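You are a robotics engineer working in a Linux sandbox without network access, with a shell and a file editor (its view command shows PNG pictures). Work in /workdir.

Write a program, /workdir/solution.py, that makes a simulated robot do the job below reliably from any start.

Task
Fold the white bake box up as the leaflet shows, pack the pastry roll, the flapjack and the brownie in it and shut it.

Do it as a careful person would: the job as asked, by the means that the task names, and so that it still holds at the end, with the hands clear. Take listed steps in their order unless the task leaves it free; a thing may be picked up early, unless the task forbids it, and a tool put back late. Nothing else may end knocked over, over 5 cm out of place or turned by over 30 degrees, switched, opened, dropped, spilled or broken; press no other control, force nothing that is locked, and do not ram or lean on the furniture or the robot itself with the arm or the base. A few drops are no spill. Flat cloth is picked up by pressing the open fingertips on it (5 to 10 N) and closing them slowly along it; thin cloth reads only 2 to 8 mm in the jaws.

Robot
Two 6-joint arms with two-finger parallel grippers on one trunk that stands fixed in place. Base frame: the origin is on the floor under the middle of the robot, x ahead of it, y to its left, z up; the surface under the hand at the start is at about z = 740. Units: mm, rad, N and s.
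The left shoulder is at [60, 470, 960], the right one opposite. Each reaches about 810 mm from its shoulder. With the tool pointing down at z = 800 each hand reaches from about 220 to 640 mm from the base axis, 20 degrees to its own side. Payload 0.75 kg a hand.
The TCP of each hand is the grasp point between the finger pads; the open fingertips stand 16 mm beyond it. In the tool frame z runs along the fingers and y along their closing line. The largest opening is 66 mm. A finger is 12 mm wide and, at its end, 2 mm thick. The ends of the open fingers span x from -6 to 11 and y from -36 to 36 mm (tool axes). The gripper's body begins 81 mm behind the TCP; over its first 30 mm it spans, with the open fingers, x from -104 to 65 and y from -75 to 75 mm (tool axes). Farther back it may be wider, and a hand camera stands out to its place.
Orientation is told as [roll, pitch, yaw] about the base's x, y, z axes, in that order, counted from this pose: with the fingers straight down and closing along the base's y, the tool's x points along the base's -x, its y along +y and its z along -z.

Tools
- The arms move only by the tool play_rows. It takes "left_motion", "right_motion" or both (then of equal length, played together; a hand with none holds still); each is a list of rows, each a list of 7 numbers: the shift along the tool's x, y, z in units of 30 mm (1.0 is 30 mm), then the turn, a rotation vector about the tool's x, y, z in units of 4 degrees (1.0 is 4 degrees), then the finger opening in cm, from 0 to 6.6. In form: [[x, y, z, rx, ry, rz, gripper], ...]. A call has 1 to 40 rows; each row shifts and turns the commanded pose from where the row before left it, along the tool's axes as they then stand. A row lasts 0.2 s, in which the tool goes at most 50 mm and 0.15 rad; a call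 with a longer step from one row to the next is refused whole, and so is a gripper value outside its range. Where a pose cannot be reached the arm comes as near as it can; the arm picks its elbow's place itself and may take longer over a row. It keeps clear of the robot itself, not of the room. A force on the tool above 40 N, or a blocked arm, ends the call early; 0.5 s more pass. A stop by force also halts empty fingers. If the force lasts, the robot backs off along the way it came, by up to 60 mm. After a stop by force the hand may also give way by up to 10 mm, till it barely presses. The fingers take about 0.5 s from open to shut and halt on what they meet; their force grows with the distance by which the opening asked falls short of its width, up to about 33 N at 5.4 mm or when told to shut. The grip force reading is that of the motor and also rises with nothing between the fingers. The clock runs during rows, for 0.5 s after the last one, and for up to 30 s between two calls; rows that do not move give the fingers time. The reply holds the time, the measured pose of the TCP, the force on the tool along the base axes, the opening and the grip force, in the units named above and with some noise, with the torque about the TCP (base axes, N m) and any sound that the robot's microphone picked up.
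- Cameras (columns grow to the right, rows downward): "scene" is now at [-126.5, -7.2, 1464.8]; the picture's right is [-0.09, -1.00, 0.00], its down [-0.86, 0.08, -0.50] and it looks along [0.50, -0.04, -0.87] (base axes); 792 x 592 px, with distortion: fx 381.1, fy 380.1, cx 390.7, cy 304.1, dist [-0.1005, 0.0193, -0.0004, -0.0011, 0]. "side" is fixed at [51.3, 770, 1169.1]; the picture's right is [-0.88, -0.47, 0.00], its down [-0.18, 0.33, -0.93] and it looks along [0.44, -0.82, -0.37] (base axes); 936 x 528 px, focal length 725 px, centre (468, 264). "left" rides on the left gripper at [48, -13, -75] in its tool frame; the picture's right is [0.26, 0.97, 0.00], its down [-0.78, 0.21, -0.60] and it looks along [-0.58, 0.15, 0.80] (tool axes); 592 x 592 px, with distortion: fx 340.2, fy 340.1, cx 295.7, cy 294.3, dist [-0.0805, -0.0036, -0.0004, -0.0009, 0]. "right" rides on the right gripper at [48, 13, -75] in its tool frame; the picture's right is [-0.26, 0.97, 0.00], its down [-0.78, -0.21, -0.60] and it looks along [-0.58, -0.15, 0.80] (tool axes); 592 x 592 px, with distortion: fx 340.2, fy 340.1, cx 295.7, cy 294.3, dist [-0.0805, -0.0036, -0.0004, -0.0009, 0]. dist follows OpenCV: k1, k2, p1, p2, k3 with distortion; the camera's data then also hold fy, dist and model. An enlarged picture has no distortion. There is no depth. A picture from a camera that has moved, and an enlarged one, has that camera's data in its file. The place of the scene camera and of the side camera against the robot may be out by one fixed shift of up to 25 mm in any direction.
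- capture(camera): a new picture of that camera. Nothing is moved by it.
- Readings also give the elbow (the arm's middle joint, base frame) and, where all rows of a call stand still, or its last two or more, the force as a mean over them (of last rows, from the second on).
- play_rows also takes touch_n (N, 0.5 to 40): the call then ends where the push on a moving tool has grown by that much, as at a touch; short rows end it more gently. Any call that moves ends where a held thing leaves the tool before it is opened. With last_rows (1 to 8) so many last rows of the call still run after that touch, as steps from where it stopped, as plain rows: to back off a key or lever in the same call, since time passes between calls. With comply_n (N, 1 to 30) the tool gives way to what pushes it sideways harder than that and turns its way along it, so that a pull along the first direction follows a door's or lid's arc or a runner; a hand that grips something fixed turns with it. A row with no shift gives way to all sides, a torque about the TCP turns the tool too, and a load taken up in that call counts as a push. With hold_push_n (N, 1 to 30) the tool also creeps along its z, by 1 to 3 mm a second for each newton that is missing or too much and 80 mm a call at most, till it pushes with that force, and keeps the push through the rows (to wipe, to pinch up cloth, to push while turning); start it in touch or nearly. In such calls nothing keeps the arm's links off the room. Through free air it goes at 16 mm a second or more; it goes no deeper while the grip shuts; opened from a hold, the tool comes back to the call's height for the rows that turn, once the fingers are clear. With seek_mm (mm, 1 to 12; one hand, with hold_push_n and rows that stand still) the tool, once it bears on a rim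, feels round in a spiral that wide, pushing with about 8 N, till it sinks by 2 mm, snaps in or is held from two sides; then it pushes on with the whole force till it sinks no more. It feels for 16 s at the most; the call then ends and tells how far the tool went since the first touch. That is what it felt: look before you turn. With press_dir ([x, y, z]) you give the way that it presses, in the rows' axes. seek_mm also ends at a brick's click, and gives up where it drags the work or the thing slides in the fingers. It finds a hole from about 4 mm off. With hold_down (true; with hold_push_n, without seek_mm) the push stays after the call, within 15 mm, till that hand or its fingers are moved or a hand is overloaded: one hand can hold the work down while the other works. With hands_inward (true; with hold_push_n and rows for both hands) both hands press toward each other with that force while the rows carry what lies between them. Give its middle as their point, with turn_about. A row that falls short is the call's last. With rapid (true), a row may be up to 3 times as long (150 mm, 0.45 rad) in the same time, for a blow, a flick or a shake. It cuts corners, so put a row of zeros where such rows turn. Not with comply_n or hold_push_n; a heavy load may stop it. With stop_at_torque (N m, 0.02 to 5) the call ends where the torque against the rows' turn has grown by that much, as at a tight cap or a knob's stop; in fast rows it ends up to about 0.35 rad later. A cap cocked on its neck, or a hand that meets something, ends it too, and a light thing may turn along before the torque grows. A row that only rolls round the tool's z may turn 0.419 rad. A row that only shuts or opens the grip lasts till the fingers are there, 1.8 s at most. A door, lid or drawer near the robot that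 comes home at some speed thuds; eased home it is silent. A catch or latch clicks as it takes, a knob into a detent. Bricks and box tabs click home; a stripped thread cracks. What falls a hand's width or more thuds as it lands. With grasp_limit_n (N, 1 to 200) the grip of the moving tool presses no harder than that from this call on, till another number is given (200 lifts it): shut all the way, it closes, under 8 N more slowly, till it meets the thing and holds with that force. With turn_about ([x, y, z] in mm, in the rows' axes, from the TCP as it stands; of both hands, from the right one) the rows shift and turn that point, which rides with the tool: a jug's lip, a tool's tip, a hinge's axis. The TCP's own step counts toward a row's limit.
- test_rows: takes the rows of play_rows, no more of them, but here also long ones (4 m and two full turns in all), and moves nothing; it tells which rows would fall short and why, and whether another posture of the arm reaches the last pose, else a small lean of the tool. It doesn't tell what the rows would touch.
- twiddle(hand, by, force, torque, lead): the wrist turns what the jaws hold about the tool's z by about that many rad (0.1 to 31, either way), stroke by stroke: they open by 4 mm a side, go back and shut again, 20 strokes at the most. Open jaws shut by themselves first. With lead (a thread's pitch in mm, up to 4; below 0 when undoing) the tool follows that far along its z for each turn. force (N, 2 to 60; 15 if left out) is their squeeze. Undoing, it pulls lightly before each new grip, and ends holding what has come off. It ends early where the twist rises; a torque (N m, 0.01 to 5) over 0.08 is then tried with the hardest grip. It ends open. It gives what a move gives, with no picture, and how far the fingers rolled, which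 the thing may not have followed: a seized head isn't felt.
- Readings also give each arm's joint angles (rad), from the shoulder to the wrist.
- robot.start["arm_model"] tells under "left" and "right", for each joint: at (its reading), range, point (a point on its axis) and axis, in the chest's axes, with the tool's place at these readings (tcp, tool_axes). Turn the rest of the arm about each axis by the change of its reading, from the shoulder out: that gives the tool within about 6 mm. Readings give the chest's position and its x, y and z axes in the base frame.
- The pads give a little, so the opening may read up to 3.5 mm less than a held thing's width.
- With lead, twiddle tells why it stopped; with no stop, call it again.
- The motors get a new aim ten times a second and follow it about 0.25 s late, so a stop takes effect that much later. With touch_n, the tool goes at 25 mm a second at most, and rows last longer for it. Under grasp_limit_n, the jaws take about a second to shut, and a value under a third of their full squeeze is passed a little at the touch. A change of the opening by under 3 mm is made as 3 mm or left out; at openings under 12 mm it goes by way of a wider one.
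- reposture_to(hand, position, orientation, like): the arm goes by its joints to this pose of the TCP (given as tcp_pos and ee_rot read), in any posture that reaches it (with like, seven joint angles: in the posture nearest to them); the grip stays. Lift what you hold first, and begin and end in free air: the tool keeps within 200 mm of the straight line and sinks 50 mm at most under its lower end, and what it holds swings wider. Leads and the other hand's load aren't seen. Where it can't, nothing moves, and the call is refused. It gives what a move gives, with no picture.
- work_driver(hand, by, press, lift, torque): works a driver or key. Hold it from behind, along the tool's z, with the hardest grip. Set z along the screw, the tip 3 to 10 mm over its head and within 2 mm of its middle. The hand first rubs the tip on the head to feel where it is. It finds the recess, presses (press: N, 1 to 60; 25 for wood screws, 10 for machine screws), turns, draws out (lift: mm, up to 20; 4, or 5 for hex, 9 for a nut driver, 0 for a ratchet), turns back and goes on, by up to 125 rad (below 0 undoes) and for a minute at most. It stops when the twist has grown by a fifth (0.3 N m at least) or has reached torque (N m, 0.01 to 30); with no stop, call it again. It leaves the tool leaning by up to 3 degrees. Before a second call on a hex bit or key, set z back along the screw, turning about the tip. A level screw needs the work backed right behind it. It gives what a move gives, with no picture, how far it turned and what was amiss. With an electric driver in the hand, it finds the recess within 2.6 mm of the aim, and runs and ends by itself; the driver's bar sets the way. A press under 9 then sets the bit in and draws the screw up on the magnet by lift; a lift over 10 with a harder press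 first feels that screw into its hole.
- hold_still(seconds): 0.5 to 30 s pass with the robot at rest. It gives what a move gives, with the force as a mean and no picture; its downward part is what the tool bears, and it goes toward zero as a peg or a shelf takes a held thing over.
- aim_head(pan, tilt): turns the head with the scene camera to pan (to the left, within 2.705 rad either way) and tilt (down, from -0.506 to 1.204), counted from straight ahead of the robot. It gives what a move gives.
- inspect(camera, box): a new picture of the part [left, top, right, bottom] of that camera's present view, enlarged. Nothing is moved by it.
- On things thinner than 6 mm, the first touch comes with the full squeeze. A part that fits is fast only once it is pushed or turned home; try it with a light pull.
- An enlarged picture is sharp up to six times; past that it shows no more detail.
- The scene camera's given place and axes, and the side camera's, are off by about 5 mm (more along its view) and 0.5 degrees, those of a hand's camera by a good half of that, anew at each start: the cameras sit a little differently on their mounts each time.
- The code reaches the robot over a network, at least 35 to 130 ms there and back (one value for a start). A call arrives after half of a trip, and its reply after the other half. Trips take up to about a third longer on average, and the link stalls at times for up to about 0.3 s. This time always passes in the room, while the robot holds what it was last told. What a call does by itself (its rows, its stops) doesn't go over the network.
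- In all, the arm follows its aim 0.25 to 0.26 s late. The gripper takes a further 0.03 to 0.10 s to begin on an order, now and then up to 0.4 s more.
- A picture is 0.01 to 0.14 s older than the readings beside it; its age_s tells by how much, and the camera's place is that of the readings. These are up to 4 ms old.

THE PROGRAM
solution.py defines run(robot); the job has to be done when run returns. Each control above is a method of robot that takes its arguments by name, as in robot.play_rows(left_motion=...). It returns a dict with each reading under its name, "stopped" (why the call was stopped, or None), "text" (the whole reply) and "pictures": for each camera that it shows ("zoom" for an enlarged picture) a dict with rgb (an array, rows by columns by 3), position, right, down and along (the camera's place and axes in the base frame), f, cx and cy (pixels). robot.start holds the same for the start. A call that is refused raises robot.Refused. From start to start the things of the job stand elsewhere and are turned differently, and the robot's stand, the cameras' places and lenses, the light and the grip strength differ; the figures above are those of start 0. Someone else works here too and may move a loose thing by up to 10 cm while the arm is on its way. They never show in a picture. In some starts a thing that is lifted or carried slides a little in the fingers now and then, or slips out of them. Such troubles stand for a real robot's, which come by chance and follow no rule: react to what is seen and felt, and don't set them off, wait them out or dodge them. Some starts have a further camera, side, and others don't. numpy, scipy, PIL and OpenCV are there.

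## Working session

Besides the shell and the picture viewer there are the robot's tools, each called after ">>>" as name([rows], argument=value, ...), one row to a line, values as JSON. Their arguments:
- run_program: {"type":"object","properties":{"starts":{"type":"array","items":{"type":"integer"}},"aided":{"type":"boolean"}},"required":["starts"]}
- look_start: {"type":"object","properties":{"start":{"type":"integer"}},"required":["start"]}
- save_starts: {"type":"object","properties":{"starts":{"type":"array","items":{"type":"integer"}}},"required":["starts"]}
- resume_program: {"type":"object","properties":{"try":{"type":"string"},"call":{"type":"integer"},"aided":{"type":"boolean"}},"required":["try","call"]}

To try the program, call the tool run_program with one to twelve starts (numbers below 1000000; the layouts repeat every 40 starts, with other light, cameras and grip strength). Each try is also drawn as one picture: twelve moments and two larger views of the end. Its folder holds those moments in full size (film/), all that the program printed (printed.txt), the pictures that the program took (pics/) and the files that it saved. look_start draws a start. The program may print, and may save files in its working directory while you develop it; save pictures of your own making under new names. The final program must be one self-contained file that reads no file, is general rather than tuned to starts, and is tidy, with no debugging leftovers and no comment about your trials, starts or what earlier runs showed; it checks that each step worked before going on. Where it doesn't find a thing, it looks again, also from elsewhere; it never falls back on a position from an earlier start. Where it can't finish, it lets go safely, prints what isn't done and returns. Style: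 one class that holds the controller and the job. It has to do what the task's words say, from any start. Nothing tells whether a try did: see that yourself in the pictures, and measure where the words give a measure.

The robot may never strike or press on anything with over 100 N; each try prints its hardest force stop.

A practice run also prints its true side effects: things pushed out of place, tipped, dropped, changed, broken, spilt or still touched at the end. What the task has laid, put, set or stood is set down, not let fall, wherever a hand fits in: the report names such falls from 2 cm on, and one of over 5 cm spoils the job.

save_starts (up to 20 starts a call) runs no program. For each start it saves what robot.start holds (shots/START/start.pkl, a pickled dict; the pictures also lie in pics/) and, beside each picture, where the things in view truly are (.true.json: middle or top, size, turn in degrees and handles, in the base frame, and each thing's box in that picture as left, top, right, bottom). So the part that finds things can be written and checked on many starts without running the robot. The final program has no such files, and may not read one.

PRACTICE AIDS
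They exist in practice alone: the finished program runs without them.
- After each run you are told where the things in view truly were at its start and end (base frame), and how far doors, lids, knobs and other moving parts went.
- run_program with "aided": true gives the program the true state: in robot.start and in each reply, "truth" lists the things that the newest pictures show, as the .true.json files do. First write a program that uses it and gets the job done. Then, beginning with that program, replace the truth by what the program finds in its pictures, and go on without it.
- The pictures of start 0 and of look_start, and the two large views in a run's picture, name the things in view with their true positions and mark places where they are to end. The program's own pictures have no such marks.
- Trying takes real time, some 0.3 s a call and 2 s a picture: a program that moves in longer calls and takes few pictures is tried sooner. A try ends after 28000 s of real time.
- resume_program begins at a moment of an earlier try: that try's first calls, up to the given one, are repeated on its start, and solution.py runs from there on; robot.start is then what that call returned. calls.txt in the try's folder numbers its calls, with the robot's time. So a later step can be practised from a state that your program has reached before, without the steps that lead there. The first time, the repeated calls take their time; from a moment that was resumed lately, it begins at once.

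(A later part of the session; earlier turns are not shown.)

```bash
cd /workdir; cat dev/model.py dev/lab.py
```

```text
from core import *


def mirrored(half):
    return half + [(-x, y) for x, y in half[::-1]]


# The blank, lying flat, in its own frame (origin in the middle of the base, +y to the front wall).
# name: (parent, a point of its hinge, direction from the hinge to the free end, outline)
PANELS = {
    'base': (None, (0, 0), (0, 1), mirrored([(91.5, 74), (91.5, -74)])),
    'front': ('base', (0, 74), (0, 1), mirrored([(92.4, 125.2), (92.4, 74)])),
    'top': ('front', (0, 125.2), (0, 1), mirrored([(88.6, 131.9), (88.6, 125.2)])),
    'inner': ('top', (0, 131.9), (0, 1), mirrored([(85.5, 180), (88.4, 131.9)])),
    'back': ('base', (0, -74), (0, -1), mirrored([(91.4, -74), (91.4, -125)])),
    'lid': ('back', (0, -125), (0, -1), mirrored([(87, -125), (87, -263.2)])),
    'flap': ('lid', (0, -263.2), (0, -1), mirrored([(82, -263.2), (70.5, -305.5)])),
}
for _s, _side in ((1, 'left'), (-1, 'right')):
    for _name, _parent, _at, _way, _shape in (
            ('side', 'base', (91.5, 0), (1, 0), [(91.5, 72), (142, 72), (142, -72), (91.5, -72)]),
            ('front ear', _side + ' side', (118, 70.7), (0, 1),
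             [(94.6, 70.7), (94.6, 129.5), (130.5, 129.5), (140, 110.5), (140, 70.7)]),
            ('back ear', _side + ' side', (118, -70.7), (0, -1),
             [(140, -70.7), (140, -110.5), (130.5, -129.5), (94.6, -129.5), (94.6, -70.7)]),
            ('wing', 'lid', (86.8, -193), (1, 0),
             [(86.8, -132), (97, -134), (110, -146), (122, -163), (129.5, -179), (129.5, -239.5), (86.8, -255)])):
        PANELS[f'{_side} {_name}'] = (_parent, (_s * _at[0], _at[1]), (_s * _way[0], _way[1]),
                                      [(_s * x, y) for x, y in _shape][::_s])
NAMES = list(PANELS)
INDEX = {name: i for i, name in enumerate(NAMES)}


def edge_table(step=5):
    """Points along the panels' edges: place, tangent, panel, and whether the edge is cut rather than creased."""
    rows = []
    loops = [(name, shape) for name, (_, _, _, shape) in PANELS.items()]
    loops += [('base', [(x - 18, 65.5), (x + 18, 65.5), (x + 18, 70.2), (x - 18, 70.2)]) for x in (-50, 50)]
    for number, (name, shape) in enumerate(loops):
        slot = number >= len(PANELS)
        creases = [] if slot else [p for n, p in PANELS.items() if name in (n, p[0]) and p[0]]
        for a, b in zip(np.array(shape, float), np.roll(shape, -1, 0)):
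            length = np.linalg.norm(b - a)
            for u in np.linspace(3, length - 3, int(length / step)) / length if length > 10 else ():
                p = a + u * (b - a)
                cut = all(abs((p - at) @ np.array(way)) > 1.5 for _, at, way, _ in creases)
                if name == 'inner' and p[1] > 179 and 30 < abs(p[0]) < 70:
                    p = p + [0, 3] if 36 < abs(p[0]) < 64 else None
                if p is not None:
                    rows.append([*p, 0, *((b - a) / length), 0, INDEX[name], cut, slot])
    rows = np.array(rows)
    return rows[:, :3], rows[:, 3:6], rows[:, 6].astype(int), rows[:, 7] > 0, rows[:, 8] > 0


EDGE_AT, EDGE_ALONG, EDGE_PANEL, EDGE_CUT, EDGE_SLOT = edge_table()


def frames(box, angles):
    """Rotation and shift of each panel's middle plane, from the flat blank's frame to the base frame."""
    spins, shifts = [rz(box[2])], [np.array([box[0], box[1], TABLE + CARD / 2])]
    for (parent, at, way, _), angle in list(zip(PANELS.values(), angles))[1:]:
        a, at, k = np.radians(angle), np.array([*at, 0.]), INDEX[parent]
        fold = rx(a * way[1]) if way[1] else ry(-a * way[0])
        spins.append(spins[k] @ fold)
        shifts.append(shifts[k] + spins[k] @ (at - fold @ at))
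    return np.array(spins), np.array(shifts)


def first_hit(spins, shifts, eye, points, skip):
    """For rays from the eye through the points: how far along (1 at the point) they first meet a panel."""
    nearest = np.full(len(points), np.inf)
    for k, (_, _, _, shape) in enumerate(PANELS.values()):
        start, rays = (eye - shifts[k]) @ spins[k], (points - eye) @ spins[k]
        t = -start[2] / (rays[:, 2] + 1e-9)
        hit, inside = start[:2] + t[:, None] * rays[:, :2], (t > 0) & (skip != k)
        for a, b in zip(np.array(shape, float), np.roll(shape, -1, 0)):
            inside &= (hit - a) @ unit([a[1] - b[1], b[0] - a[0]]) < 1
        nearest[inside] = np.minimum(nearest, t)[inside]
    return nearest


def edge_points(spins, shifts, which, face):
    k = EDGE_PANEL[which]
    return np.einsum('nij,nj->ni', spins[k], EDGE_AT[which] + face[:, None] * EZ * CARD / 2) + shifts[k]


def visible_edges(pic, cam, spins, shifts):
    """Edge points at which a white face is seen to end: numbers, faces, pixels and outward picture normals."""
    every, k = np.arange(len(EDGE_AT)), EDGE_PANEL
    normal = spins[k, :, 2]
    face = np.sign(((cam[0] - shifts[k]) * normal).sum(1))
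    points = edge_points(spins, shifts, every, face)
    along = np.einsum('nij,nj->ni', spins[k], EDGE_ALONG)
    outward, sight = np.cross(normal, along), cam[0] - points
    distance = np.linalg.norm(sight, axis=1)
    uv, across = image_normals(pic, cam, points, along, outward)
    rim = ((project(pic, points - face[:, None] * normal * CARD, *cam) - uv) * across).sum(1)
    breadth = ((uv - project(pic, points - 8 * outward, *cam)) * across).sum(1)
    beyond = first_hit(spins, shifts, cam[0], points + 3.5 * outward - face[:, None] * normal * CARD / 2, k)
    good = (EDGE_CUT & (rim > 1.2)) | np.isinf(beyond) | EDGE_SLOT
    good &= (first_hit(spins, shifts, cam[0], points, k) > 1 - 1 / distance) & (breadth > 2)
    good &= (-sight @ cam[1][:, 2] > 0.55 * distance) & (uv > 5).all(1)
    good &= (uv < np.array(pic['rgb'].shape[1::-1]) - 6).all(1)
    return every[good], face[good], uv[good], across[good]


def prepare(pic):
    """Adds to a picture how white each pixel is, and where dark bodies (arms, fingers) hide the view."""
    if 'white' not in pic:
        rgb = cv2.GaussianBlur(pic['rgb'].astype(np.float32), (0, 0), 0.7)
        level = np.percentile(rgb[..., 2], 98)
        dark = cv2.morphologyEx((rgb[..., 0] < 0.36 * level).astype(np.uint8), cv2.MORPH_OPEN, np.ones((9, 9)))
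        pic['white'] = (rgb[..., 2] - 0.6 * rgb[..., 0]) / level
        pic['clear'] = 1 - cv2.dilate(dark, np.ones((9, 9))).astype(np.float32)
    return pic


def edge_profile(pic, uv, across, reach):
    """How much like the end of a white face the picture looks along the normals: (offsets, scores in 0..1)."""
    steps = np.arange(-reach - 1.5, reach + 1.51, 0.5)
    line = uv[:, None] + across[:, None] * steps[:, None]
    white = sample(pic['white'], line)
    return steps[3:-3], (white[:, :-6] - white[:, 6:]) * sample(pic['clear'], line)[:, 3:-3] / 0.3


def fit_box(views, state, spread, rounds=7):
    """Fits (x, y, yaw, hinge angles) to pictures, given as (picture, camera pose).

    Gives the state, its covariance and, for each panel, the edge points looked for and those that agree."""
    free = np.flatnonzero(spread > 0)
    slack = np.tile([0, 0, 1.0, 0.004, 0.004, 0], len(views))
    scale = np.r_[spread[free], slack]
    y, cover = np.zeros(len(scale)), np.eye(len(scale))

    def unpack(y):
        s = state.copy()
        s[free] += (y * scale)[:len(free)]
        cams = []
        for (_, (eye, axes)), nudge in zip(views, (y * scale)[len(free):].reshape(-1, 6)):
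            spot = eye + axes[:, 2] * (TABLE - eye[2]) / min(axes[2, 2], -0.5)
            spin = turn(nudge[3:] + 1e-12, np.linalg.norm(nudge[3:]))
            cams.append((spot + spin @ (eye - spot) + nudge[:3], spin @ axes))
        return s, frames(s[:3], np.r_[0, s[3:]]), cams

    for count in range(rounds):
        _, placed, cams = unpack(y)
        seen = [visible_edges(prepare(pic), cam, *placed) for (pic, _), cam in zip(views, cams)]

        def offsets(y):
            _, placed, cams = unpack(y)
            return np.concatenate([((project(pic, edge_points(*placed, which, face), *cam) - uv) * across).sum(1)
                                   for (pic, _), cam, (which, face, uv, across) in zip(views, cams, seen)])

        which = np.concatenate([s[0] for s in seen])
        if len(which) < 10:
            return state, np.diag(spread ** 2), np.zeros(len(NAMES)), np.zeros(len(NAMES))
        slope = np.stack([offsets(y + 1e-3 * e) if k else np.zeros(len(which))
                          for e, k in zip(np.eye(len(y)), scale)], 1) / 1e-3
        doubt = np.sqrt(np.einsum('ni,ij,nj->n', slope, cover, slope) + 1.5)
        reach = int(min(2.5 * doubt.max(), 70)) + 2
        steps = np.arange(-reach, reach + 0.01, 0.5)
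        score = np.vstack([edge_profile(pic, uv, across, reach)[1] for (pic, _), (_, _, uv, across)
                           in zip(views, seen) if len(uv)])
        crest = (score >= np.roll(score, 1, 1)) & (score >= np.roll(score, -1, 1))
        best = (np.clip(score, 0, 0.6) * crest * np.exp(-0.25 * (steps / doubt[:, None]) ** 2)).argmax(1)
        found, strength = peak(np.where(np.abs(np.arange(len(steps)) - best[:, None]) < 2, score, -1), steps)
        trust = np.clip(strength / 0.3 - 0.5, 0, 1) * (np.abs(found) < 2.5 * doubt + 1)
        move = np.zeros(len(y))
        for width in (1, 0.5, 0.25, 0.25):
            noise = np.hypot(width * doubt, 0.8)
            weight = trust / (1 + ((found - slope @ move) / noise) ** 2) ** 2 / (noise ** 2 * 6)
            know = slope.T @ (slope * weight[:, None]) + np.eye(len(y))
            move = np.linalg.solve(know, slope.T @ (weight * found) - y)
        y = y + move
        cover = np.linalg.inv(know) + cover * 0.3
    agree = (trust > 0.5) & (np.abs(found - slope @ move) < 2)
    clear = np.concatenate([sample(pic['clear'], s[2][None])[0] for (pic, _), s in zip(views, seen) if len(s[2])]) > 0.5
    error = np.zeros(len(state))
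    error[free] = (np.sqrt(np.diag(np.linalg.inv(know))) * scale)[:len(free)]
    counts = [np.bincount(EDGE_PANEL[which][m], minlength=len(NAMES)) for m in (clear, agree & clear)]
    return unpack(y)[0], error, *counts


def edge_score(pic, cam, state, panels=None):
    """How well the picture bears out a state: agreeing edge points less a share of the missing ones."""
    which, _, uv, across = visible_edges(prepare(pic), cam, *frames(state[:3], np.r_[0, state[3:]]))
    keep = np.ones(len(which), bool) if panels is None else np.isin(EDGE_PANEL[which], panels)
    if not keep.any():
        return 0.
    score = np.clip(edge_profile(pic, uv[keep], across[keep], 2.5)[1].max(1) / 0.5, 0, 1)
    return float(((score - 0.4) * sample(pic['clear'], uv[keep][None])[0]).sum())


def find_box(pic, cam, state, yaws, cell=4.):
    """Coarse search for the box's outline, as seen against the table: candidates for (x, y, yaw), best first."""
    xs, ys = np.arange(-100, 900, cell), np.arange(-1000, 700, cell)
    grid = np.stack([*np.meshgrid(xs, ys, indexing='ij'), np.full((len(xs), len(ys)), TABLE)], -1)
    uv = project(pic, grid, *cam)
    rgb = sample(cv2.GaussianBlur(pic['rgb'].astype(np.float32), (0, 0), 1), uv)
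    known = (uv > 0).all(-1) & (uv < pic['rgb'].shape[1::-1]).all(-1) & (sample(prepare(pic)['clear'], uv) > 0.5)
    known &= (grid - cam[0]) @ cam[1][:, 2] > 0.55 * np.linalg.norm(grid - cam[0], axis=-1)
    tint = np.log((rgb[..., 0] + 5) / (rgb[..., 2] + 5))
    near = known & (np.abs(grid[..., 0] - 420) < 200) & (np.abs(grid[..., 1] + 200) < 450)
    card, wood = np.percentile(tint[near], [8, 70])
    evidence = (np.clip((card + wood - 2 * tint) / (wood - card) * 2, -1, 1) * known).astype(np.float32)
    half, found = int(360 / cell), []
    evidence = np.pad(evidence, half)
    for yaw in yaws:
        spins, shifts = frames([state[0], state[1], yaw], np.r_[0, state[3:]])
        shadow = np.zeros((2 * half + 1, 2 * half + 1), np.uint8)
        for spin, shift, (_, _, _, shape) in zip(spins, shifts, PANELS.values()):
            rays = np.c_[shape, np.zeros(len(shape))] @ spin.T + shift - cam[0]
            flat = (cam[0] + rays * (TABLE - cam[0][2]) / rays[:, 2:])[:, :2] - state[:2]
            cv2.fillPoly(shadow, [np.round((flat[:, ::-1] / cell + half) * 8).astype(np.int32)], 1, shift=3)
        pattern = (1.3 * shadow - cv2.dilate(shadow, np.ones((9, 9))) * (1 - shadow.astype(float))
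                   - cv2.erode(shadow, np.ones((9, 9)))).astype(np.float32)
        match = cv2.matchTemplate(evidence, pattern, cv2.TM_CCORR)
        i, j = np.unravel_index(match.argmax(), match.shape)
        found.append((match[i, j], np.array([xs[i], ys[j], yaw])))
    return [place for _, place in sorted(found, key=lambda f: -f[0])]


def draw(pic, cam, state, k=1):
    im = np.ascontiguousarray((255 * np.clip(pic['rgb'] / np.percentile(pic['rgb'], 99.5), 0, 1) ** 0.8).astype(np.uint8))
    im = cv2.resize(im, None, fx=k, fy=k)
    which, _, uv, across = visible_edges(prepare(pic), cam, *frames(state[:3], np.r_[0, state[3:]]))
    if len(uv):
        sc = edge_profile(pic, uv, across, 2)[1].max(1); cl = sample(pic['clear'], uv[None])[0]
        for p, s, c in zip(uv, sc, cl):
            cv2.circle(im, tuple(np.round(((p + .5) * k - .5) * 4).astype(int)), 5, (0, 0, 255) if c < .5 else (0, 200, 0) if s > .3 else (255, 0, 0), -1, shift=2)
    return im
import pickle, os
from core import *
np.set_printoptions(precision=1,suppress=True,linewidth=200)
D=np.radians
SHORT={'right side':'R','left side':'L','front wall':'F','wall top':'T','inner wall':'I','back wall':'B','lid':'Lid','lid flap':'Flap','right lid wing':'RW','left lid wing':'LW','right front ear':'RF','left front ear':'LF','right back ear':'RB','left back ear':'LB'}
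class LabMixin:
    def truth(self):
        return {t['name']:t for t in self.last.get('truth',[])}
    def true_box(self):
        T=self.truth(); b=T['white bake box']; c=np.array(b['centre'][:2]); 
        ref={'right side':(-91.5,0),'left side':(91.5,0),'front wall':(0,74),'back wall':(0,-74)}
        A=[(0,0)];B=[c]
        for k,v in ref.items():
            if 'white bake box '+k in T: A.append(v);B.append(T['white bake box '+k]['pivot'][:2])
        A=np.array(A,float);B=np.array(B,float); a=A-A.mean(0); bb=B-B.mean(0)
        yaw=np.arctan2((a[:,0]*bb[:,1]-a[:,1]*bb[:,0]).sum(),(a*bb).sum()) if len(A)>1 else D(b['yaw']-180)
        y2=D(b['yaw']); y2=yaw+(y2-yaw+np.pi/2)%np.pi-np.pi/2
        return np.array([*(B.mean(0)-rz(yaw)[:2,:2]@A.mean(0)),(yaw+y2)/2])
    def say(self,tag,*hands):
        T=self.truth(); s=f'[{self.calls}] {tag}:'
        b=T.get('white bake box')
        if b: s+=f" box {[int(x) for x in b['centre']]} {b['yaw']:.0f} t{b['tilt']}"
        s+=' '+' '.join(f"{v}{T['white bake box '+k]['now']:.0f}" for k,v in SHORT.items() if 'white bake box '+k in T and abs(T['white bake box '+k]['now'])>0.6)
        for h in hands:
            p,R=self.pose(h); a,_=self.aim(h); B=rz(self.box[2])
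            s+=f" | {h[0]} tip {B.T@(p-self.world([0,0,0]))} e {B.T@(p-a)} w{self.last[h+'_opening']:.0f} g{self.last[h+'_finger_force']:.0f}"
        for l in self.last.get('text','').split('\n'):
            if 'sound' in l or 'heard' in l or 'micro' in l: s+=' '+l
        print(s)
    def save(self,name):
        d={k:v for k,v in self.__dict__.items() if k not in("robot","last") and not callable(v)}
        pickle.dump(d,open(name+'.pkl','wb')); print('saved',name,'at call',self.calls)
    def restore(self,path):
        self.__dict__.update(pickle.load(open(path,'rb')))
    def snap(self,camera='scene',centre=(0,0,20),size=170):
        if not hasattr(self,'full'): self.full={}
        if camera not in self.full:
            p=self.picture(camera); self.full[camera]={k:v for k,v in p.items() if k!='rgb'}
        p=self.full[camera]; pos,ax=told_pose(p); c=self.world(centre); u=project(p,c,pos,ax); r=size*p['f']/np.linalg.norm(c-pos)
        W,H=(792,592) if camera=='scene' else (936,528); a=H/W
        return self.picture(camera,[max(0,u[0]-r),max(0,u[1]-r*a),min(W,u[0]+r),min(H,u[1]+r*a)])
    def tool(self,yaw,lean=0,toward=0):
        """box-frame tool: yaw of closing line from box y; hand leans by lean toward azimuth 'toward' (deg)"""
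        return rz(self.box[2])@turn([-np.sin(D(toward)),np.cos(D(toward)),0],D(lean))@rz(D(yaw))@DOWN
    def park(self,h):
        self.swing(h,np.array([330.,-SIDE[h]*470,930]),DOWN)
    def calibrate(self,hands=HANDS):
        self.box=self.true_box(); views=[];fingers={}
        for h in HANDS: self.resync(h)
        for h in HANDS: self.park(h)
        c=self.world([0,-60,0]); self.call('aim_head',pan=float(np.arctan2(c[1],c[0]+110)),tilt=0.9)
        pic=self.snap(centre=(0,-60,0),size=300); v=self.lock_outline(pic,self.cam_pose(pic)); views.append(v)
        for h in hands:
            s=SIDE[h]; pics=[]; az=np.degrees(np.arctan2(*(SHOULDER[h]-c)[1::-1])-self.box[2])
            for (x,y,z),yaw,lean,to in [((-60,-40,190),0,0,0),((-70,-40,130),0,30,az+40),((-30,-60,140),90*s,25,az),((-40,30,120),45*s,35,az-50),((-20,0,150),-60*s,30,az),((-60,20,100),20*s,20,az+90),((-60,0,110),-20*s,40,az+10)]:
                tip=self.world([x,y+(70 if h=='left' else 0),z]); R=self.tool(yaw,lean,to)
                if self.solve(h,tip,R) is None: print('skip',h,x,y,z); continue
                self.swing(h,tip,R); e0=self.pose(h)[0]-self.aim(h)[0]; self.settle(h); pic=self.picture(h); pics.append(pic)
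                v=self.lock_outline(pic,self.cam_pose(pic)); print(h,e0,self.pose(h)[0]-self.aim(h)[0],self.calls,v and len(v['points']))
                if v: views.append(v)
            fingers[h]=self.lock_fingers(h,pics); self.park(h)
        print('rms',np.round(self.adjust(views,fingers),2).tolist(),[len(f['points']) for f in fingers.values()])
        for h in hands: print(h,'off',np.degrees(self.offset[h]),'cam',self.cam_error[h][:3],np.degrees(self.cam_error[h][3:]),'bias',(self.bias[h]*1000).round().tolist())
        print('scene',self.cam_error['scene'][:3],np.degrees(self.cam_error['scene'][3:]),'box',self.box*[1,1,57.3],'true',self.true_box()*[1,1,57.3])
    def play(self,h,steps,**o):
        ok=super().play(h,steps,**o)
        LOG.append(dict(h=h,sent=self.sent[h].copy(),goal=self.goal[h].copy(),slide=self.slide[h].copy(),q=self.read_q(h),load=self.load[h].copy(),n=len(steps),call=self.calls,F=self.last[h+'_contact_force']))
        return ok
    def mark(self,name,h='right'):
        self.move(h,(None,)); self.save(name); pickle.dump(LOG,open('log.pkl','wb'))
LOG=[]
class Lab(LabMixin,Core): pass
```

```bash
cd /workdir; cat dev/job.py
```

```text
from lab import *
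from model import *
DN=np.array([0,0,-1.]); Z3=np.zeros(3); h='right'
TRUE={'front':'front wall','top':'wall top','inner':'inner wall','back':'back wall','lid':'lid','flap':'lid flap','left wing':'left lid wing','right wing':'right lid wing'}
ABBR={n:''.join(w[0] for w in n.split()).upper() if ' ' in n else n[:2] for n in NAMES}
SEEN=set(); SHOWN={}; PICS=[]
class Job(Lab):
    def __init__(self,robot):
        super().__init__(robot); self.angle={n:0. for n in NAMES[1:]}; self.doubt={n:0. for n in NAMES[1:]}; self.known={}
    def call(self,name,**a):
        r=super().call(name,**a)
        for l in r.get('text','').split('\n'):
            k=re.sub(r'[-\d.]+','',l)[:40]
            if not re.match(r'(time|left_|right_|chest|head)',l) and (k not in SEEN or re.search('sound|heard|short|reach',l)): SEEN.add(k); print(f'  <{self.calls}>',l[:200])
        self.known.update(self.truth()); return r
    def tang(self,n):
        k='white bake box '+TRUE.get(n,n); t=self.truth().get(k); return np.nan if t is None else t['now']
    def say(self,tag,*hands):
        s=f'[{self.calls}] {tag}:'
        if 'white bake box' in self.truth():
            b=self.true_box(); d=self.box-b; s+=f" box {b[0]:.0f},{b[1]:.0f},{np.degrees(b[2]):.0f} t{self.truth()['white bake box']['tilt']} err {d[0]:.0f},{d[1]:.0f},{(np.degrees(d[2])+180)%360-180:.1f}"
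        s+=' '+' '.join(f"{ABBR[n]}{self.tang(n):.0f}"+(f"({self.angle[n]:.0f})" if not abs(self.tang(n)-self.angle[n])<2.5 else '') for n in NAMES[1:] if abs(self.tang(n)-SHOWN.get(n,0))>1.5 or (tag=='survey' and abs(self.angle[n])>3))
        SHOWN.update({n:self.tang(n) for n in NAMES[1:] if abs(self.tang(n)-SHOWN.get(n,0))>1.5})
        for k in hands:
            p,R=self.pose(k); a,_=self.aim(k); B=rz(self.box[2])
            s+=f" | tip {(B.T@(p-self.world([0,0,0]))).round()} e {(B.T@(p-a)).round()} w{self.last[k+'_opening']:.0f} g{self.last[k+'_finger_force']:.0f}"
        print(s)
    def op(self,hand=h): return self.last[hand+'_opening']
    def wait(self,s): self.call('hold_still',seconds=s)
    def up(self,z=75,hand=h):
        tip=self.aim(hand)[0]; self.move(hand,(np.r_[tip[:2],max(tip[2],TABLE+z)],None,None,Z3),speed=120)
    def state(self): return np.r_[self.box,list(self.angle.values())]
    def family(self,name): return [name]+[m for n in NAMES[1:] if PANELS[n][0]==name for m in self.family(n)]
    def expect(self,name,angle,doubt=10.): self.angle[name],self.doubt[name]=angle,doubt
    def measure(self,pics,slack=6.,scan=()):
        views=[(p,self.cam_pose(p)) for p in pics]; state=self.state(); before=state.copy()
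        spread=np.r_[slack,slack,slack/130,list(self.doubt.values())]
        if scan:
            state[:3]=fit_box(views,state,spread)[0][:3]
            for name in scan:
                k=[2+INDEX[name]]; group=[INDEX[n] for n in self.family(name)]; tried=np.arange(0,121,2.)/len(k)
                sc=[sum(edge_score(p,c,np.where(np.isin(np.arange(len(state)),k),a,state),group) for p,c in views)-abs(a-state[k[0]])/40 for a in tried]
                state[k]=tried[np.argmax(sc)]; spread[k]=4
        state,error,sought,found=fit_box(views,state,spread)
        PICS.append(dict(pics=[{k:v for k,v in p.items() if k not in('white','clear','smooth')} for p in pics],cams=[v[1] for v in views],before=before,after=state,spread=spread,truth=self.truth(),call=self.calls))
        good=found.sum()>max(25,0.6*sought.sum())
        if good:
            self.box=state[:3]
            for n,a,e in zip(NAMES[1:],state[3:],error[3:]): self.angle[n]=a; self.doubt[n]=min(self.doubt[n],max(2*e,2.))
        else: print('  poor fit',self.calls,found.sum(),sought.sum())
        return good
    def survey(self,*scan,tag='survey'):
        self.up(); self.swing(h,np.array([300.,-560,950]),DOWN,66); self.resync(h); pic=self.snap('scene',(0,-60,10),290)
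        if not self.measure([pic],10,scan):
            self.box=find_box(pic,self.cam_pose(pic),self.state(),self.box[2]+np.radians(np.arange(-40,41,4)))[0]; self.measure([pic],8,scan)
        self.say(tag)
    def peek(self,*scan,hand=h):
        pic=self.picture(hand); return self.measure([pic],5,scan) or self.measure([pic],15,scan)
    def stand(self,pivot,azimuth,roll,w,grip=None,flip=0):
        out=rz(self.box[2]+D(azimuth))@[np.cos(D(roll)),0,np.sin(D(roll))]
        return self.world(pivot)+out*w/2,self.tool(azimuth-90+flip,roll,azimuth+180),w if grip is None else grip
    def best_flip(self,poses,hand=h):
        def cost(f):
            q=None;c=0
            for p in poses(f):
                q=self.solve(hand,p[0],p[1],q)
                if q is None: return 1e9
                c=max(c,abs(q[5]))
            return c
        return min((0,180),key=cost)
    def hover(self,pose,*scan,high=72,hand=h):
        for _ in range(2):
            tip,R,g=pose()[:3]; self.up(high,hand); self.swing(hand,np.r_[tip[:2],max(TABLE+high+8,tip[2]+15)],R,g)
            if self.peek(*scan,hand=hand): return
            self.survey(*scan)
    def land(self,pose,press=7):
        tip,R,g=pose
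        self.move(h,(np.r_[tip[:2],self.aim(h)[0][2]],R,g),(tip+[0,0,7],),speed=70); self.settle(h)
        self.move(h,(tip,),(None,None,None,press*DN),speed=20)
    def reach(self,pose,rolls,hand=h):
        q=self.goal[hand]; best=None
        for r in rolls:
            n=self.solve(hand,*pose(r)[:2],q)
            if n is None or (best is not None and np.abs(n-q).max()>0.25): break
            best,q=r,n
        return best
    def hinge(self,name):
        _,at,way,shape=PANELS[name]; u=np.array([*way,0.]); L=54.8 if name=='top' else max((np.array(shape)-at)@way)
        return np.array([at[0],-210 if 'wing' in name else at[1],3.]),u,np.degrees(np.arctan2(u[1],u[0])),L
    def bent(self,name): return self.angle[name]+(self.angle['inner'] if name=='top' else 0)
    def tbent(self,name): return self.tang(name)+(self.tang('inner') if name=='top' else 0)
    def set_bent(self,name,a,doubt=10):
        self.expect(name,a,doubt)
    def lift(self,name,goal=34):
        """edge pinch cycles till the panel stands at the goal"""
        o,u,azimuth,L=self.hinge(name); scan=(); misses=0
        for attempt in range(6):
            def layout():
                a=self.bent(name); out=L*np.cos(D(a)); w0=min(66,out+19); gap=min(7.5,(w0-out)*0.5)
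                return a,w0,gap,o+u*(out+gap-w0),-np.degrees(3/w0)+(0,-0.8,0.8)[misses%3]
            a,w0,gap,P,r0=layout()
            f=self.best_flip(lambda f:[self.stand(P,azimuth,r,w,flip=f) for r,w in((0,66),(25,50),(35,40))])
            S=lambda r,w,g=None:self.stand(P,azimuth,r,w,g,f)
            self.hover(lambda:S(r0,w0),*scan); scan=(name,); a,w0,gap,P,r0=layout(); U=rz(self.box[2])@u
            if a>=goal: return f
            A=lambda:f" {self.tbent(name):.0f}/{self.op():.0f}/{self.last['right_finger_force']:.0f}"
            log=f'{name} est {a:.0f} true {self.tbent(name):.0f}'
            self.land(S(r0,w0),8); limit=(34 if name=="top" else 20) if a<6 else self.reach(lambda r:S(r,40),range(0,54,2))-2
            load=lambda r:(10.5+2*np.sin(D(r)))*DN-3*U
            self.move(h,S(r0,w0-gap,w0-gap-7),(None,),(None,None,None,9*DN-3*U),grasp_limit_n=8); log+=f' limit {limit} pinch'+A(); w=self.op()
            holds=lambda:self.last['right_finger_force']>2
            if holds():
                self.move(h,(*S(3,w,w-7),load(0)),S(7,w,w-7),spin=0.1 if a<6 else 0.2); log+=A(); r=7
                while holds() and r<limit:
                    r=min(r+15,limit); w=self.op(); self.move(h,(*S(r,w-2,w-9),load(r)),spin=0.22); log+=A()
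                if holds(): self.wait(4)
                w=self.op(); self.set_bent(name,0.55*(a+1.2*r)-4)
                self.move(h,(*S(r/2,w,w-4),7*DN)); self.move(h,(None,None,w0),(None,),grasp_limit_n=200); self.move(h,(*S(0,w0),Z3))
            else:
                self.move(h,(None,None,w0,Z3),grasp_limit_n=200)
            misses+=self.bent(name)<6
            print(log,'rest',A())
        raise RuntimeError('not lifted')
    def grab(self,name,f,s=13):
        o,u,azimuth,L=self.hinge(name); a=self.bent(name); r=float(np.clip(a-60,-24,0))
        def F(r,g=0): return self.stand(np.array([*o[:2],1.5])+(rz(D(azimuth))@[-np.sin(D(r)),0,np.cos(D(r))])*s,azimuth,r,0,g,f)
        self.F=F; w=min(60,L*np.cos(D(a))+14); A=o+u*(L*np.cos(D(a))+8)+[0,0,2]
        tip,R,_=self.stand(A-(u*np.cos(D(r))+EZ*np.sin(D(r)))*w,azimuth,r,w,flip=f)
        self.move(h,(np.r_[tip[:2],self.aim(h)[0][2]],R,w),(tip,),speed=70); self.say(f'astride {r:.0f}',h)
        self.move(h,F(r),(None,),(None,),speed=25,grasp_limit_n=15); self.say('shut',h)
        self.move(h,F(0)); self.say('upright',h)
    def overbend(self,top=54,hold=8):
        F=self.F; top=self.reach(F,range(0,top+1,2))
        self.move(h,*[F(r) for r in np.linspace(0,top,5)[1:]],spin=0.35); self.say(f'over {top}',h); self.wait(hold)
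        self.move(h,F(top/2),F(0))
    def let_go(self):
        self.move(h,(None,None,30),(None,),grasp_limit_n=200); self.up()
    def carry(self,target):
        tip,R=self.aim(h); local=rz(self.box[2]).T@(tip-self.world(Z3)); Rl=rz(self.box[2]).T@R
        self.move(h,(self.world(local,target),rz(target[2])@Rl),speed=80,spin=0.3); self.box=np.array(target,float); self.say('carried',h)
    def side(self,s,target=None):
        name='left side' if s>0 else 'right side'
        self.grab(name,self.lift(name))
        if target is not None: self.carry(target)
        self.overbend(); self.let_go(); self.expect(name,80); self.expect(name[:-4]+'front ear',0,2); self.expect(name[:-4]+'back ear',0,2); self.survey(name)
    def leaning(self,hand,tip,lean,spin=0):
        d=SHOULDER[hand]-tip; az=np.arctan2(d[1],d[0])
        return rz(az+np.pi)@ry(-D(lean))@rz(D(spin))@DOWN
    def pin(self,at,lean=33,press=9):
        l='left'; tip=self.world(at); R=self.leaning(l,tip,lean)
        self.up(75,l); self.swing(l,tip+[0,0,75],R,0); self.move(l,(tip+[0,0,9],)); self.settle(l)
        self.move(l,(tip+[0,0,2],),(None,None,None,press*DN),speed=20,grasp_limit_n=10); self.say('pin',l)
    def unpin(self,park=True):
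        l='left'; self.move(l,(None,None,None,Z3)); self.up(90,l)
        if park: self.park(l)
    def ear(self,sx,sy,top=153):
        n=('left' if sx>0 else 'right'); name=n+(' front' if sy>0 else ' back')+' ear'
        def E(b,side,f,g=None):
            a=D(side); u=np.array([sx*np.cos(a),0,np.sin(a)]); m=np.array([-sx*np.sin(a),0,np.cos(a)])
            e=np.cos(D(b))*np.array([0,sy,0])+np.sin(D(b))*m
            return self.world(np.array([sx*91.5,sy*70.7,1.5])+u*34+e*36),self.tool(-90*sy+sx*sy*b+f),g
        a=self.angle[name]; f=self.best_flip(lambda f:[E(b,88,f) for b in np.linspace(a,top,6)])
        self.hover(lambda:E(a,self.angle[n+' side'],f,24))
        self.move(h,(np.r_[E(a,self.angle[n+' side'],f)[0][:2],self.aim(h)[0][2]],),E(a,self.angle[n+' side'],f),speed=70)
        self.move(h,(None,None,0),grasp_limit_n=5); self.say(f'ear {sx} {sy}',h)
        self.move(h,*[E(b,92,f) for b in np.linspace(a,top,11)[1:]]); self.say('top',h); self.wait(8)
        self.move(h,*[E(b,90,f) for b in np.linspace(top,92,5)[1:]]); self.move(h,(None,None,16),grasp_limit_n=200); self.up(); self.expect(name,90,5); self.say('rest')
    def inner_point(self,phi,top,inner,d,off=0.,x=0.):
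        v=lambda a:np.array([0,np.cos(D(a)),np.sin(D(a))])
        return np.array([x,74,1.5])+51.2*v(phi)+6.7*v(phi+top)+d*v(phi+top+inner)+off*v(phi+top+inner-90)
    def raise_front(self):
        l='left'; self.lift('top',20); top=self.angle['top']; self.say('survey')
        f=self.best_flip(lambda f:[self.stand((0,0,3),90,30,0,flip=f)])
        pose=lambda:self.stand((0,2,3),90,30,0,flip=f)
        self.hover(pose); self.land(pose(),10); self.say('pinned',h)
        def P(phi,top,d,off,lean,down=0):
            tip=self.world(self.inner_point(phi,top,0,d,off,-30)-down*EZ); return tip,self.leaning(l,tip,lean)
        tip,R=P(0,top,48,0,35,12); back=rz(self.box[2])@EY
        self.up(75,l); self.swing(l,tip+back*14+60*EZ,R,0); self.move(l,(tip+back*14,)); self.settle(l); self.say('behind',l)
        for p in ((0,top+4,48,0,35,12),(3,42,48,0,35,12),(15,45,48,0,36,12),(30,45,40,1.5,39,3),(45,45,37,1.5,43),(60,42,37,1.5,47),(75,40,37,1.5,51),(90,36,37,1.5,54),(97,34,37,1.5,55)):
            self.move(l,P(*p),speed=40,grasp_limit_n=10); self.say(f'{np.round(p[:2])}',l)
        self.snap('side',(0,70,50),130); self.wait(8)
        self.move(l,P(75,30,37,1.5,51),P(50,20,37,10,45),speed=60); self.up(130,l); self.park(l)
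        self.move(h,(None,None,None,Z3)); self.say('rest'); self.expect('front',53,8); self.expect('top',28,8); self.up(130); self.survey()
    def fold_over(self):
        phi,top=self.angle['front'],self.angle['top']
        f=self.best_flip(lambda f:[self.stand(self.inner_point(phi,top,0,36),90,0,66,flip=f)])
        def S(phi,top,inner,d=36,off=1.5,roll=0,w=66,g=None): return self.stand(self.inner_point(phi,top,inner,d,off),90,roll,w,g,f)
        def edge(phi,top,gap=0,roll=8):
            a=D(25+roll); return self.stand(self.inner_point(phi,top,0,48,1.5)+(11+gap)*np.array([0,np.sin(a),-np.cos(a)])+[0,1.3+gap,1.5*gap],90,roll,66,None,f)
        self.hover(lambda:edge(phi,top,8),high=125); phi,top=self.angle['front'],self.angle['top']; self.say('survey')
        self.move(h,edge(phi,top,8)); self.move(h,edge(phi,top),speed=40); self.say('touch',h)
        for p in ((phi+1,top+18),(phi+8,top+32)):
            self.move(h,edge(*p),speed=40); self.say(f'{np.round(p[:3])}',h)
        for p in ((72,70,0,37,1.5,6),(85,78,0,37,1.5,3),(94,84,0,37),(93,92,12),(92,95,30),(90,95,50,36,1.5,0,50),(90,92,70,36,1.5,0,30)):
            self.move(h,S(*p),speed=40); self.say(f'{np.round(p[:3])}',h)
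            if p[2] in (12,50): self.snap('side',(0,70,30),130)
            if abs(self.pose(h)[0][2]-self.aim(h)[0][2])>12: self.snap('side',(0,70,30),130); self.up(120); return
        self.move(h,S(90,90,90,36,1.5,0,10,0),(None,),(None,),speed=30,grasp_limit_n=200); self.say('squeezed',h); self.snap('side',(0,70,30),130)
        self.move(h,(None,None,24),(None,)); self.say('open',h); self.up()
        for n in ('front','top','inner'): self.expect(n,90,3)
        self.survey()
    def mark(self,name,hand=h):
        super().mark(name,hand); pickle.dump(PICS,open('pics.pkl','wb'))
```

```bash
cd /workdir; cat runs/034_start16/printed.txt; cat dev/m2.py; python dev/m2.py 034 3 520 1:
```

```text
  <298> right joints allow a turn about the tool's z of: [3.316, -2.618]
  <301> 2.76 times; it has an f, cx and cy of its own
[301] survey: box 384,-235,3 t0 err -1,-1,0.1 LSnan(83) LFEnan(92) LBE90 RS79(82) RFEnan(94) RBE90
  <306> taken
top est 0 true 0 limit 34 pinch 1/59/7 11/58/6 29/57/7 42/56/5 rest  7/66/0
top est 7 true 7 limit 50 pinch 7/60/6 18/59/8 35/58/5 52/56/5 64/53/7 rest  27/66/0
[337] survey: box 387,-251,4 t0 err -1,-0,-0.0 to26 LS84 LFE90 LBE90 RS79(82) RFE92 RBE90
[346] pinned: box 388,-250,4 t0 err -2,-1,-0.0  | tip [-2.  2.  2.] e [-2.  0. -1.] w0 g21
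  <347> left joints allow a turn about the tool's z of: [2.967, -2.967]
[353] behind: box 389,-249,4 t0 err -3,-2,-0.0  | tip [-29. 187.  14.] e [ 1. -1.  1.] w0 g23
[354] [ 0. 30.]: box 389,-249,4 t0 err -3,-2,-0.1  | tip [-28. 180.  16.] e [ 2.  7. -1.] w0 g23
[355] [ 3 42]: box 389,-250,4 t0 err -4,-1,0.0 to41(28) in6(0) | tip [-27. 168.  32.] e [3. 5. 1.] w0 g22
[356] [15 45]: box 389,-250,4 t0 err -4,-1,0.0 fr9(0) to47(28) in8(0) | tip [-27. 155.  49.] e [ 3.  4. -1.] w0 g23
[357] [30 45]: box 389,-250,4 t0 err -4,-1,0.0 fr24(0) to50(28) | tip [-26. 135.  67.] e [ 4.  3. -2.] w0 g22
[358] [45 45]: box 389,-250,4 t0 err -4,-1,0.0 fr38(0) | tip [-26. 115.  82.] e [4. 3. 1.] w0 g23
[359] [60 42]: box 389,-250,4 t0 err -4,-1,0.0 fr52(0) | tip [-25.  93.  91.] e [5. 1. 2.] w0 g23
[360] [75 40]: box 390,-250,4 t0 err -4,-1,0.0 fr65(0) to47(28) | tip [-25.  72.  94.] e [5. 2. 3.] w0 g23
[361] [90 36]: box 390,-250,4 t0 err -4,-1,0.0 fr81(0) to44(28) | tip [-25.  50.  92.] e [5. 0. 3.] w0 g23
[362] [97 34]: box 390,-250,4 t0 err -4,-1,0.0 fr88(0) to42(28) | tip [-25.  41.  90.] e [5. 0. 4.] w0 g23
[370] rest: box 390,-249,4 t0 err -5,-2,0.0 fr50(0) to27 in1
[376] survey: box 390,-250,4 t0 err -0,-1,0.1 frnan(50) tonan(28) LSnan(83) LFEnan(91) LBE90 RS79(82) RFEnan(94) RBE90
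saved d at call 377
  poor fit 381 19 83
  poor fit 381 14 78
[386] survey: box 390,-250,4 t0 err -0,-1,0.1 frnan(50) tonan(28) LSnan(83) LFEnan(91) LBE90 RS79(82) RFEnan(94) RBE90
  poor fit 390 19 76
  poor fit 390 13 70
[395] survey: box 390,-250,4 t0 err -0,-1,0.1 frnan(50) tonan(28) LSnan(83) LFEnan(91) LBE90 RS79(82) RFEnan(93) RBE90
[395] survey: box 390,-250,4 t0 err -0,-1,0.1 frnan(50) tonan(28) LSnan(83) LFEnan(91) LBE90 RS79(82) RFEnan(93) RBE90
[397] touch: box 390,-250,4 t0 err -0,-1,0.1  | tip [  2. 160.  91.] e [2. 1. 2.] w66 g0
[398] [51. 46.]: box 391,-260,4 t0 err -1,9,0.1 fr52 | tip [  2. 143.  96.] e [2. 2. 5.] w66 g0
[399] [58. 60.]: box 391,-262,4 t0 err -1,11,0.1 to42(28) in6(0) | tip [  2. 121.  97.] e [2. 5. 8.] w66 g0
[400] [72 70  0]: box 391,-263,4 t0 err -1,12,0.1 fr74(50) | tip [ 2. 94. 87.] e [2. 5. 5.] w66 g0
[401] [85 78  0]: box 392,-264,4 t0 err -2,13,0.2 fr91(50) to44(28) LFE98(91) RFE98(93) | tip [ 2. 75. 72.] e [2. 4. 4.] w66 g0
[402] [94 84  0]: box 392,-266,4 t0 err -2,15,0.2 in24(0) LFE106(91) | tip [ 3. 68. 65.] e [3. 8. 9.] w65 g0
[403] [93 92 12]: box 392,-267,4 t0 err -2,16,0.3 in50(0) LFE102(91) RS82 | tip [ 2. 67. 56.] e [ 2.  4. 13.] w66 g0
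saved e at call 407
import sys,glob,numpy as np,cv2
from PIL import Image
run=sorted(glob.glob(f'/workdir/runs/{sys.argv[1]}*'))[-1]; cols=int(sys.argv[2]); w=int(sys.argv[3]); sel=sys.argv[4] if len(sys.argv)>4 else ':'
fs=[f for f in sorted(glob.glob(run+'/pics/*zoom*.png'),key=lambda f:int(f.split('/')[-1].split('_')[0]))]
fs=eval(f'fs[{sel}]'); ims=[]
for f in fs:
    im=np.array(Image.open(f).convert('RGB')); im=(255*np.clip(im/np.percentile(im,99.5),0,1)**0.6).astype(np.uint8)
    im=cv2.resize(im,(w,w*im.shape[0]//im.shape[1]),interpolation=cv2.INTER_AREA); cv2.putText(im,f.split('/')[-1][:3],(3,14),0,.45,(255,0,0),1); ims.append(im)
H=max(i.shape[0] for i in ims); ims=[np.pad(i,((0,H-i.shape[0]),(0,0),(0,0))) for i in ims]
while len(ims)%cols: ims.append(ims[0]*0)
Image.fromarray(np.vstack([np.hstack(ims[i:i+cols]) for i in range(0,len(ims),cols)])).save('/workdir/v/a.png'); print(len(fs))
6
```

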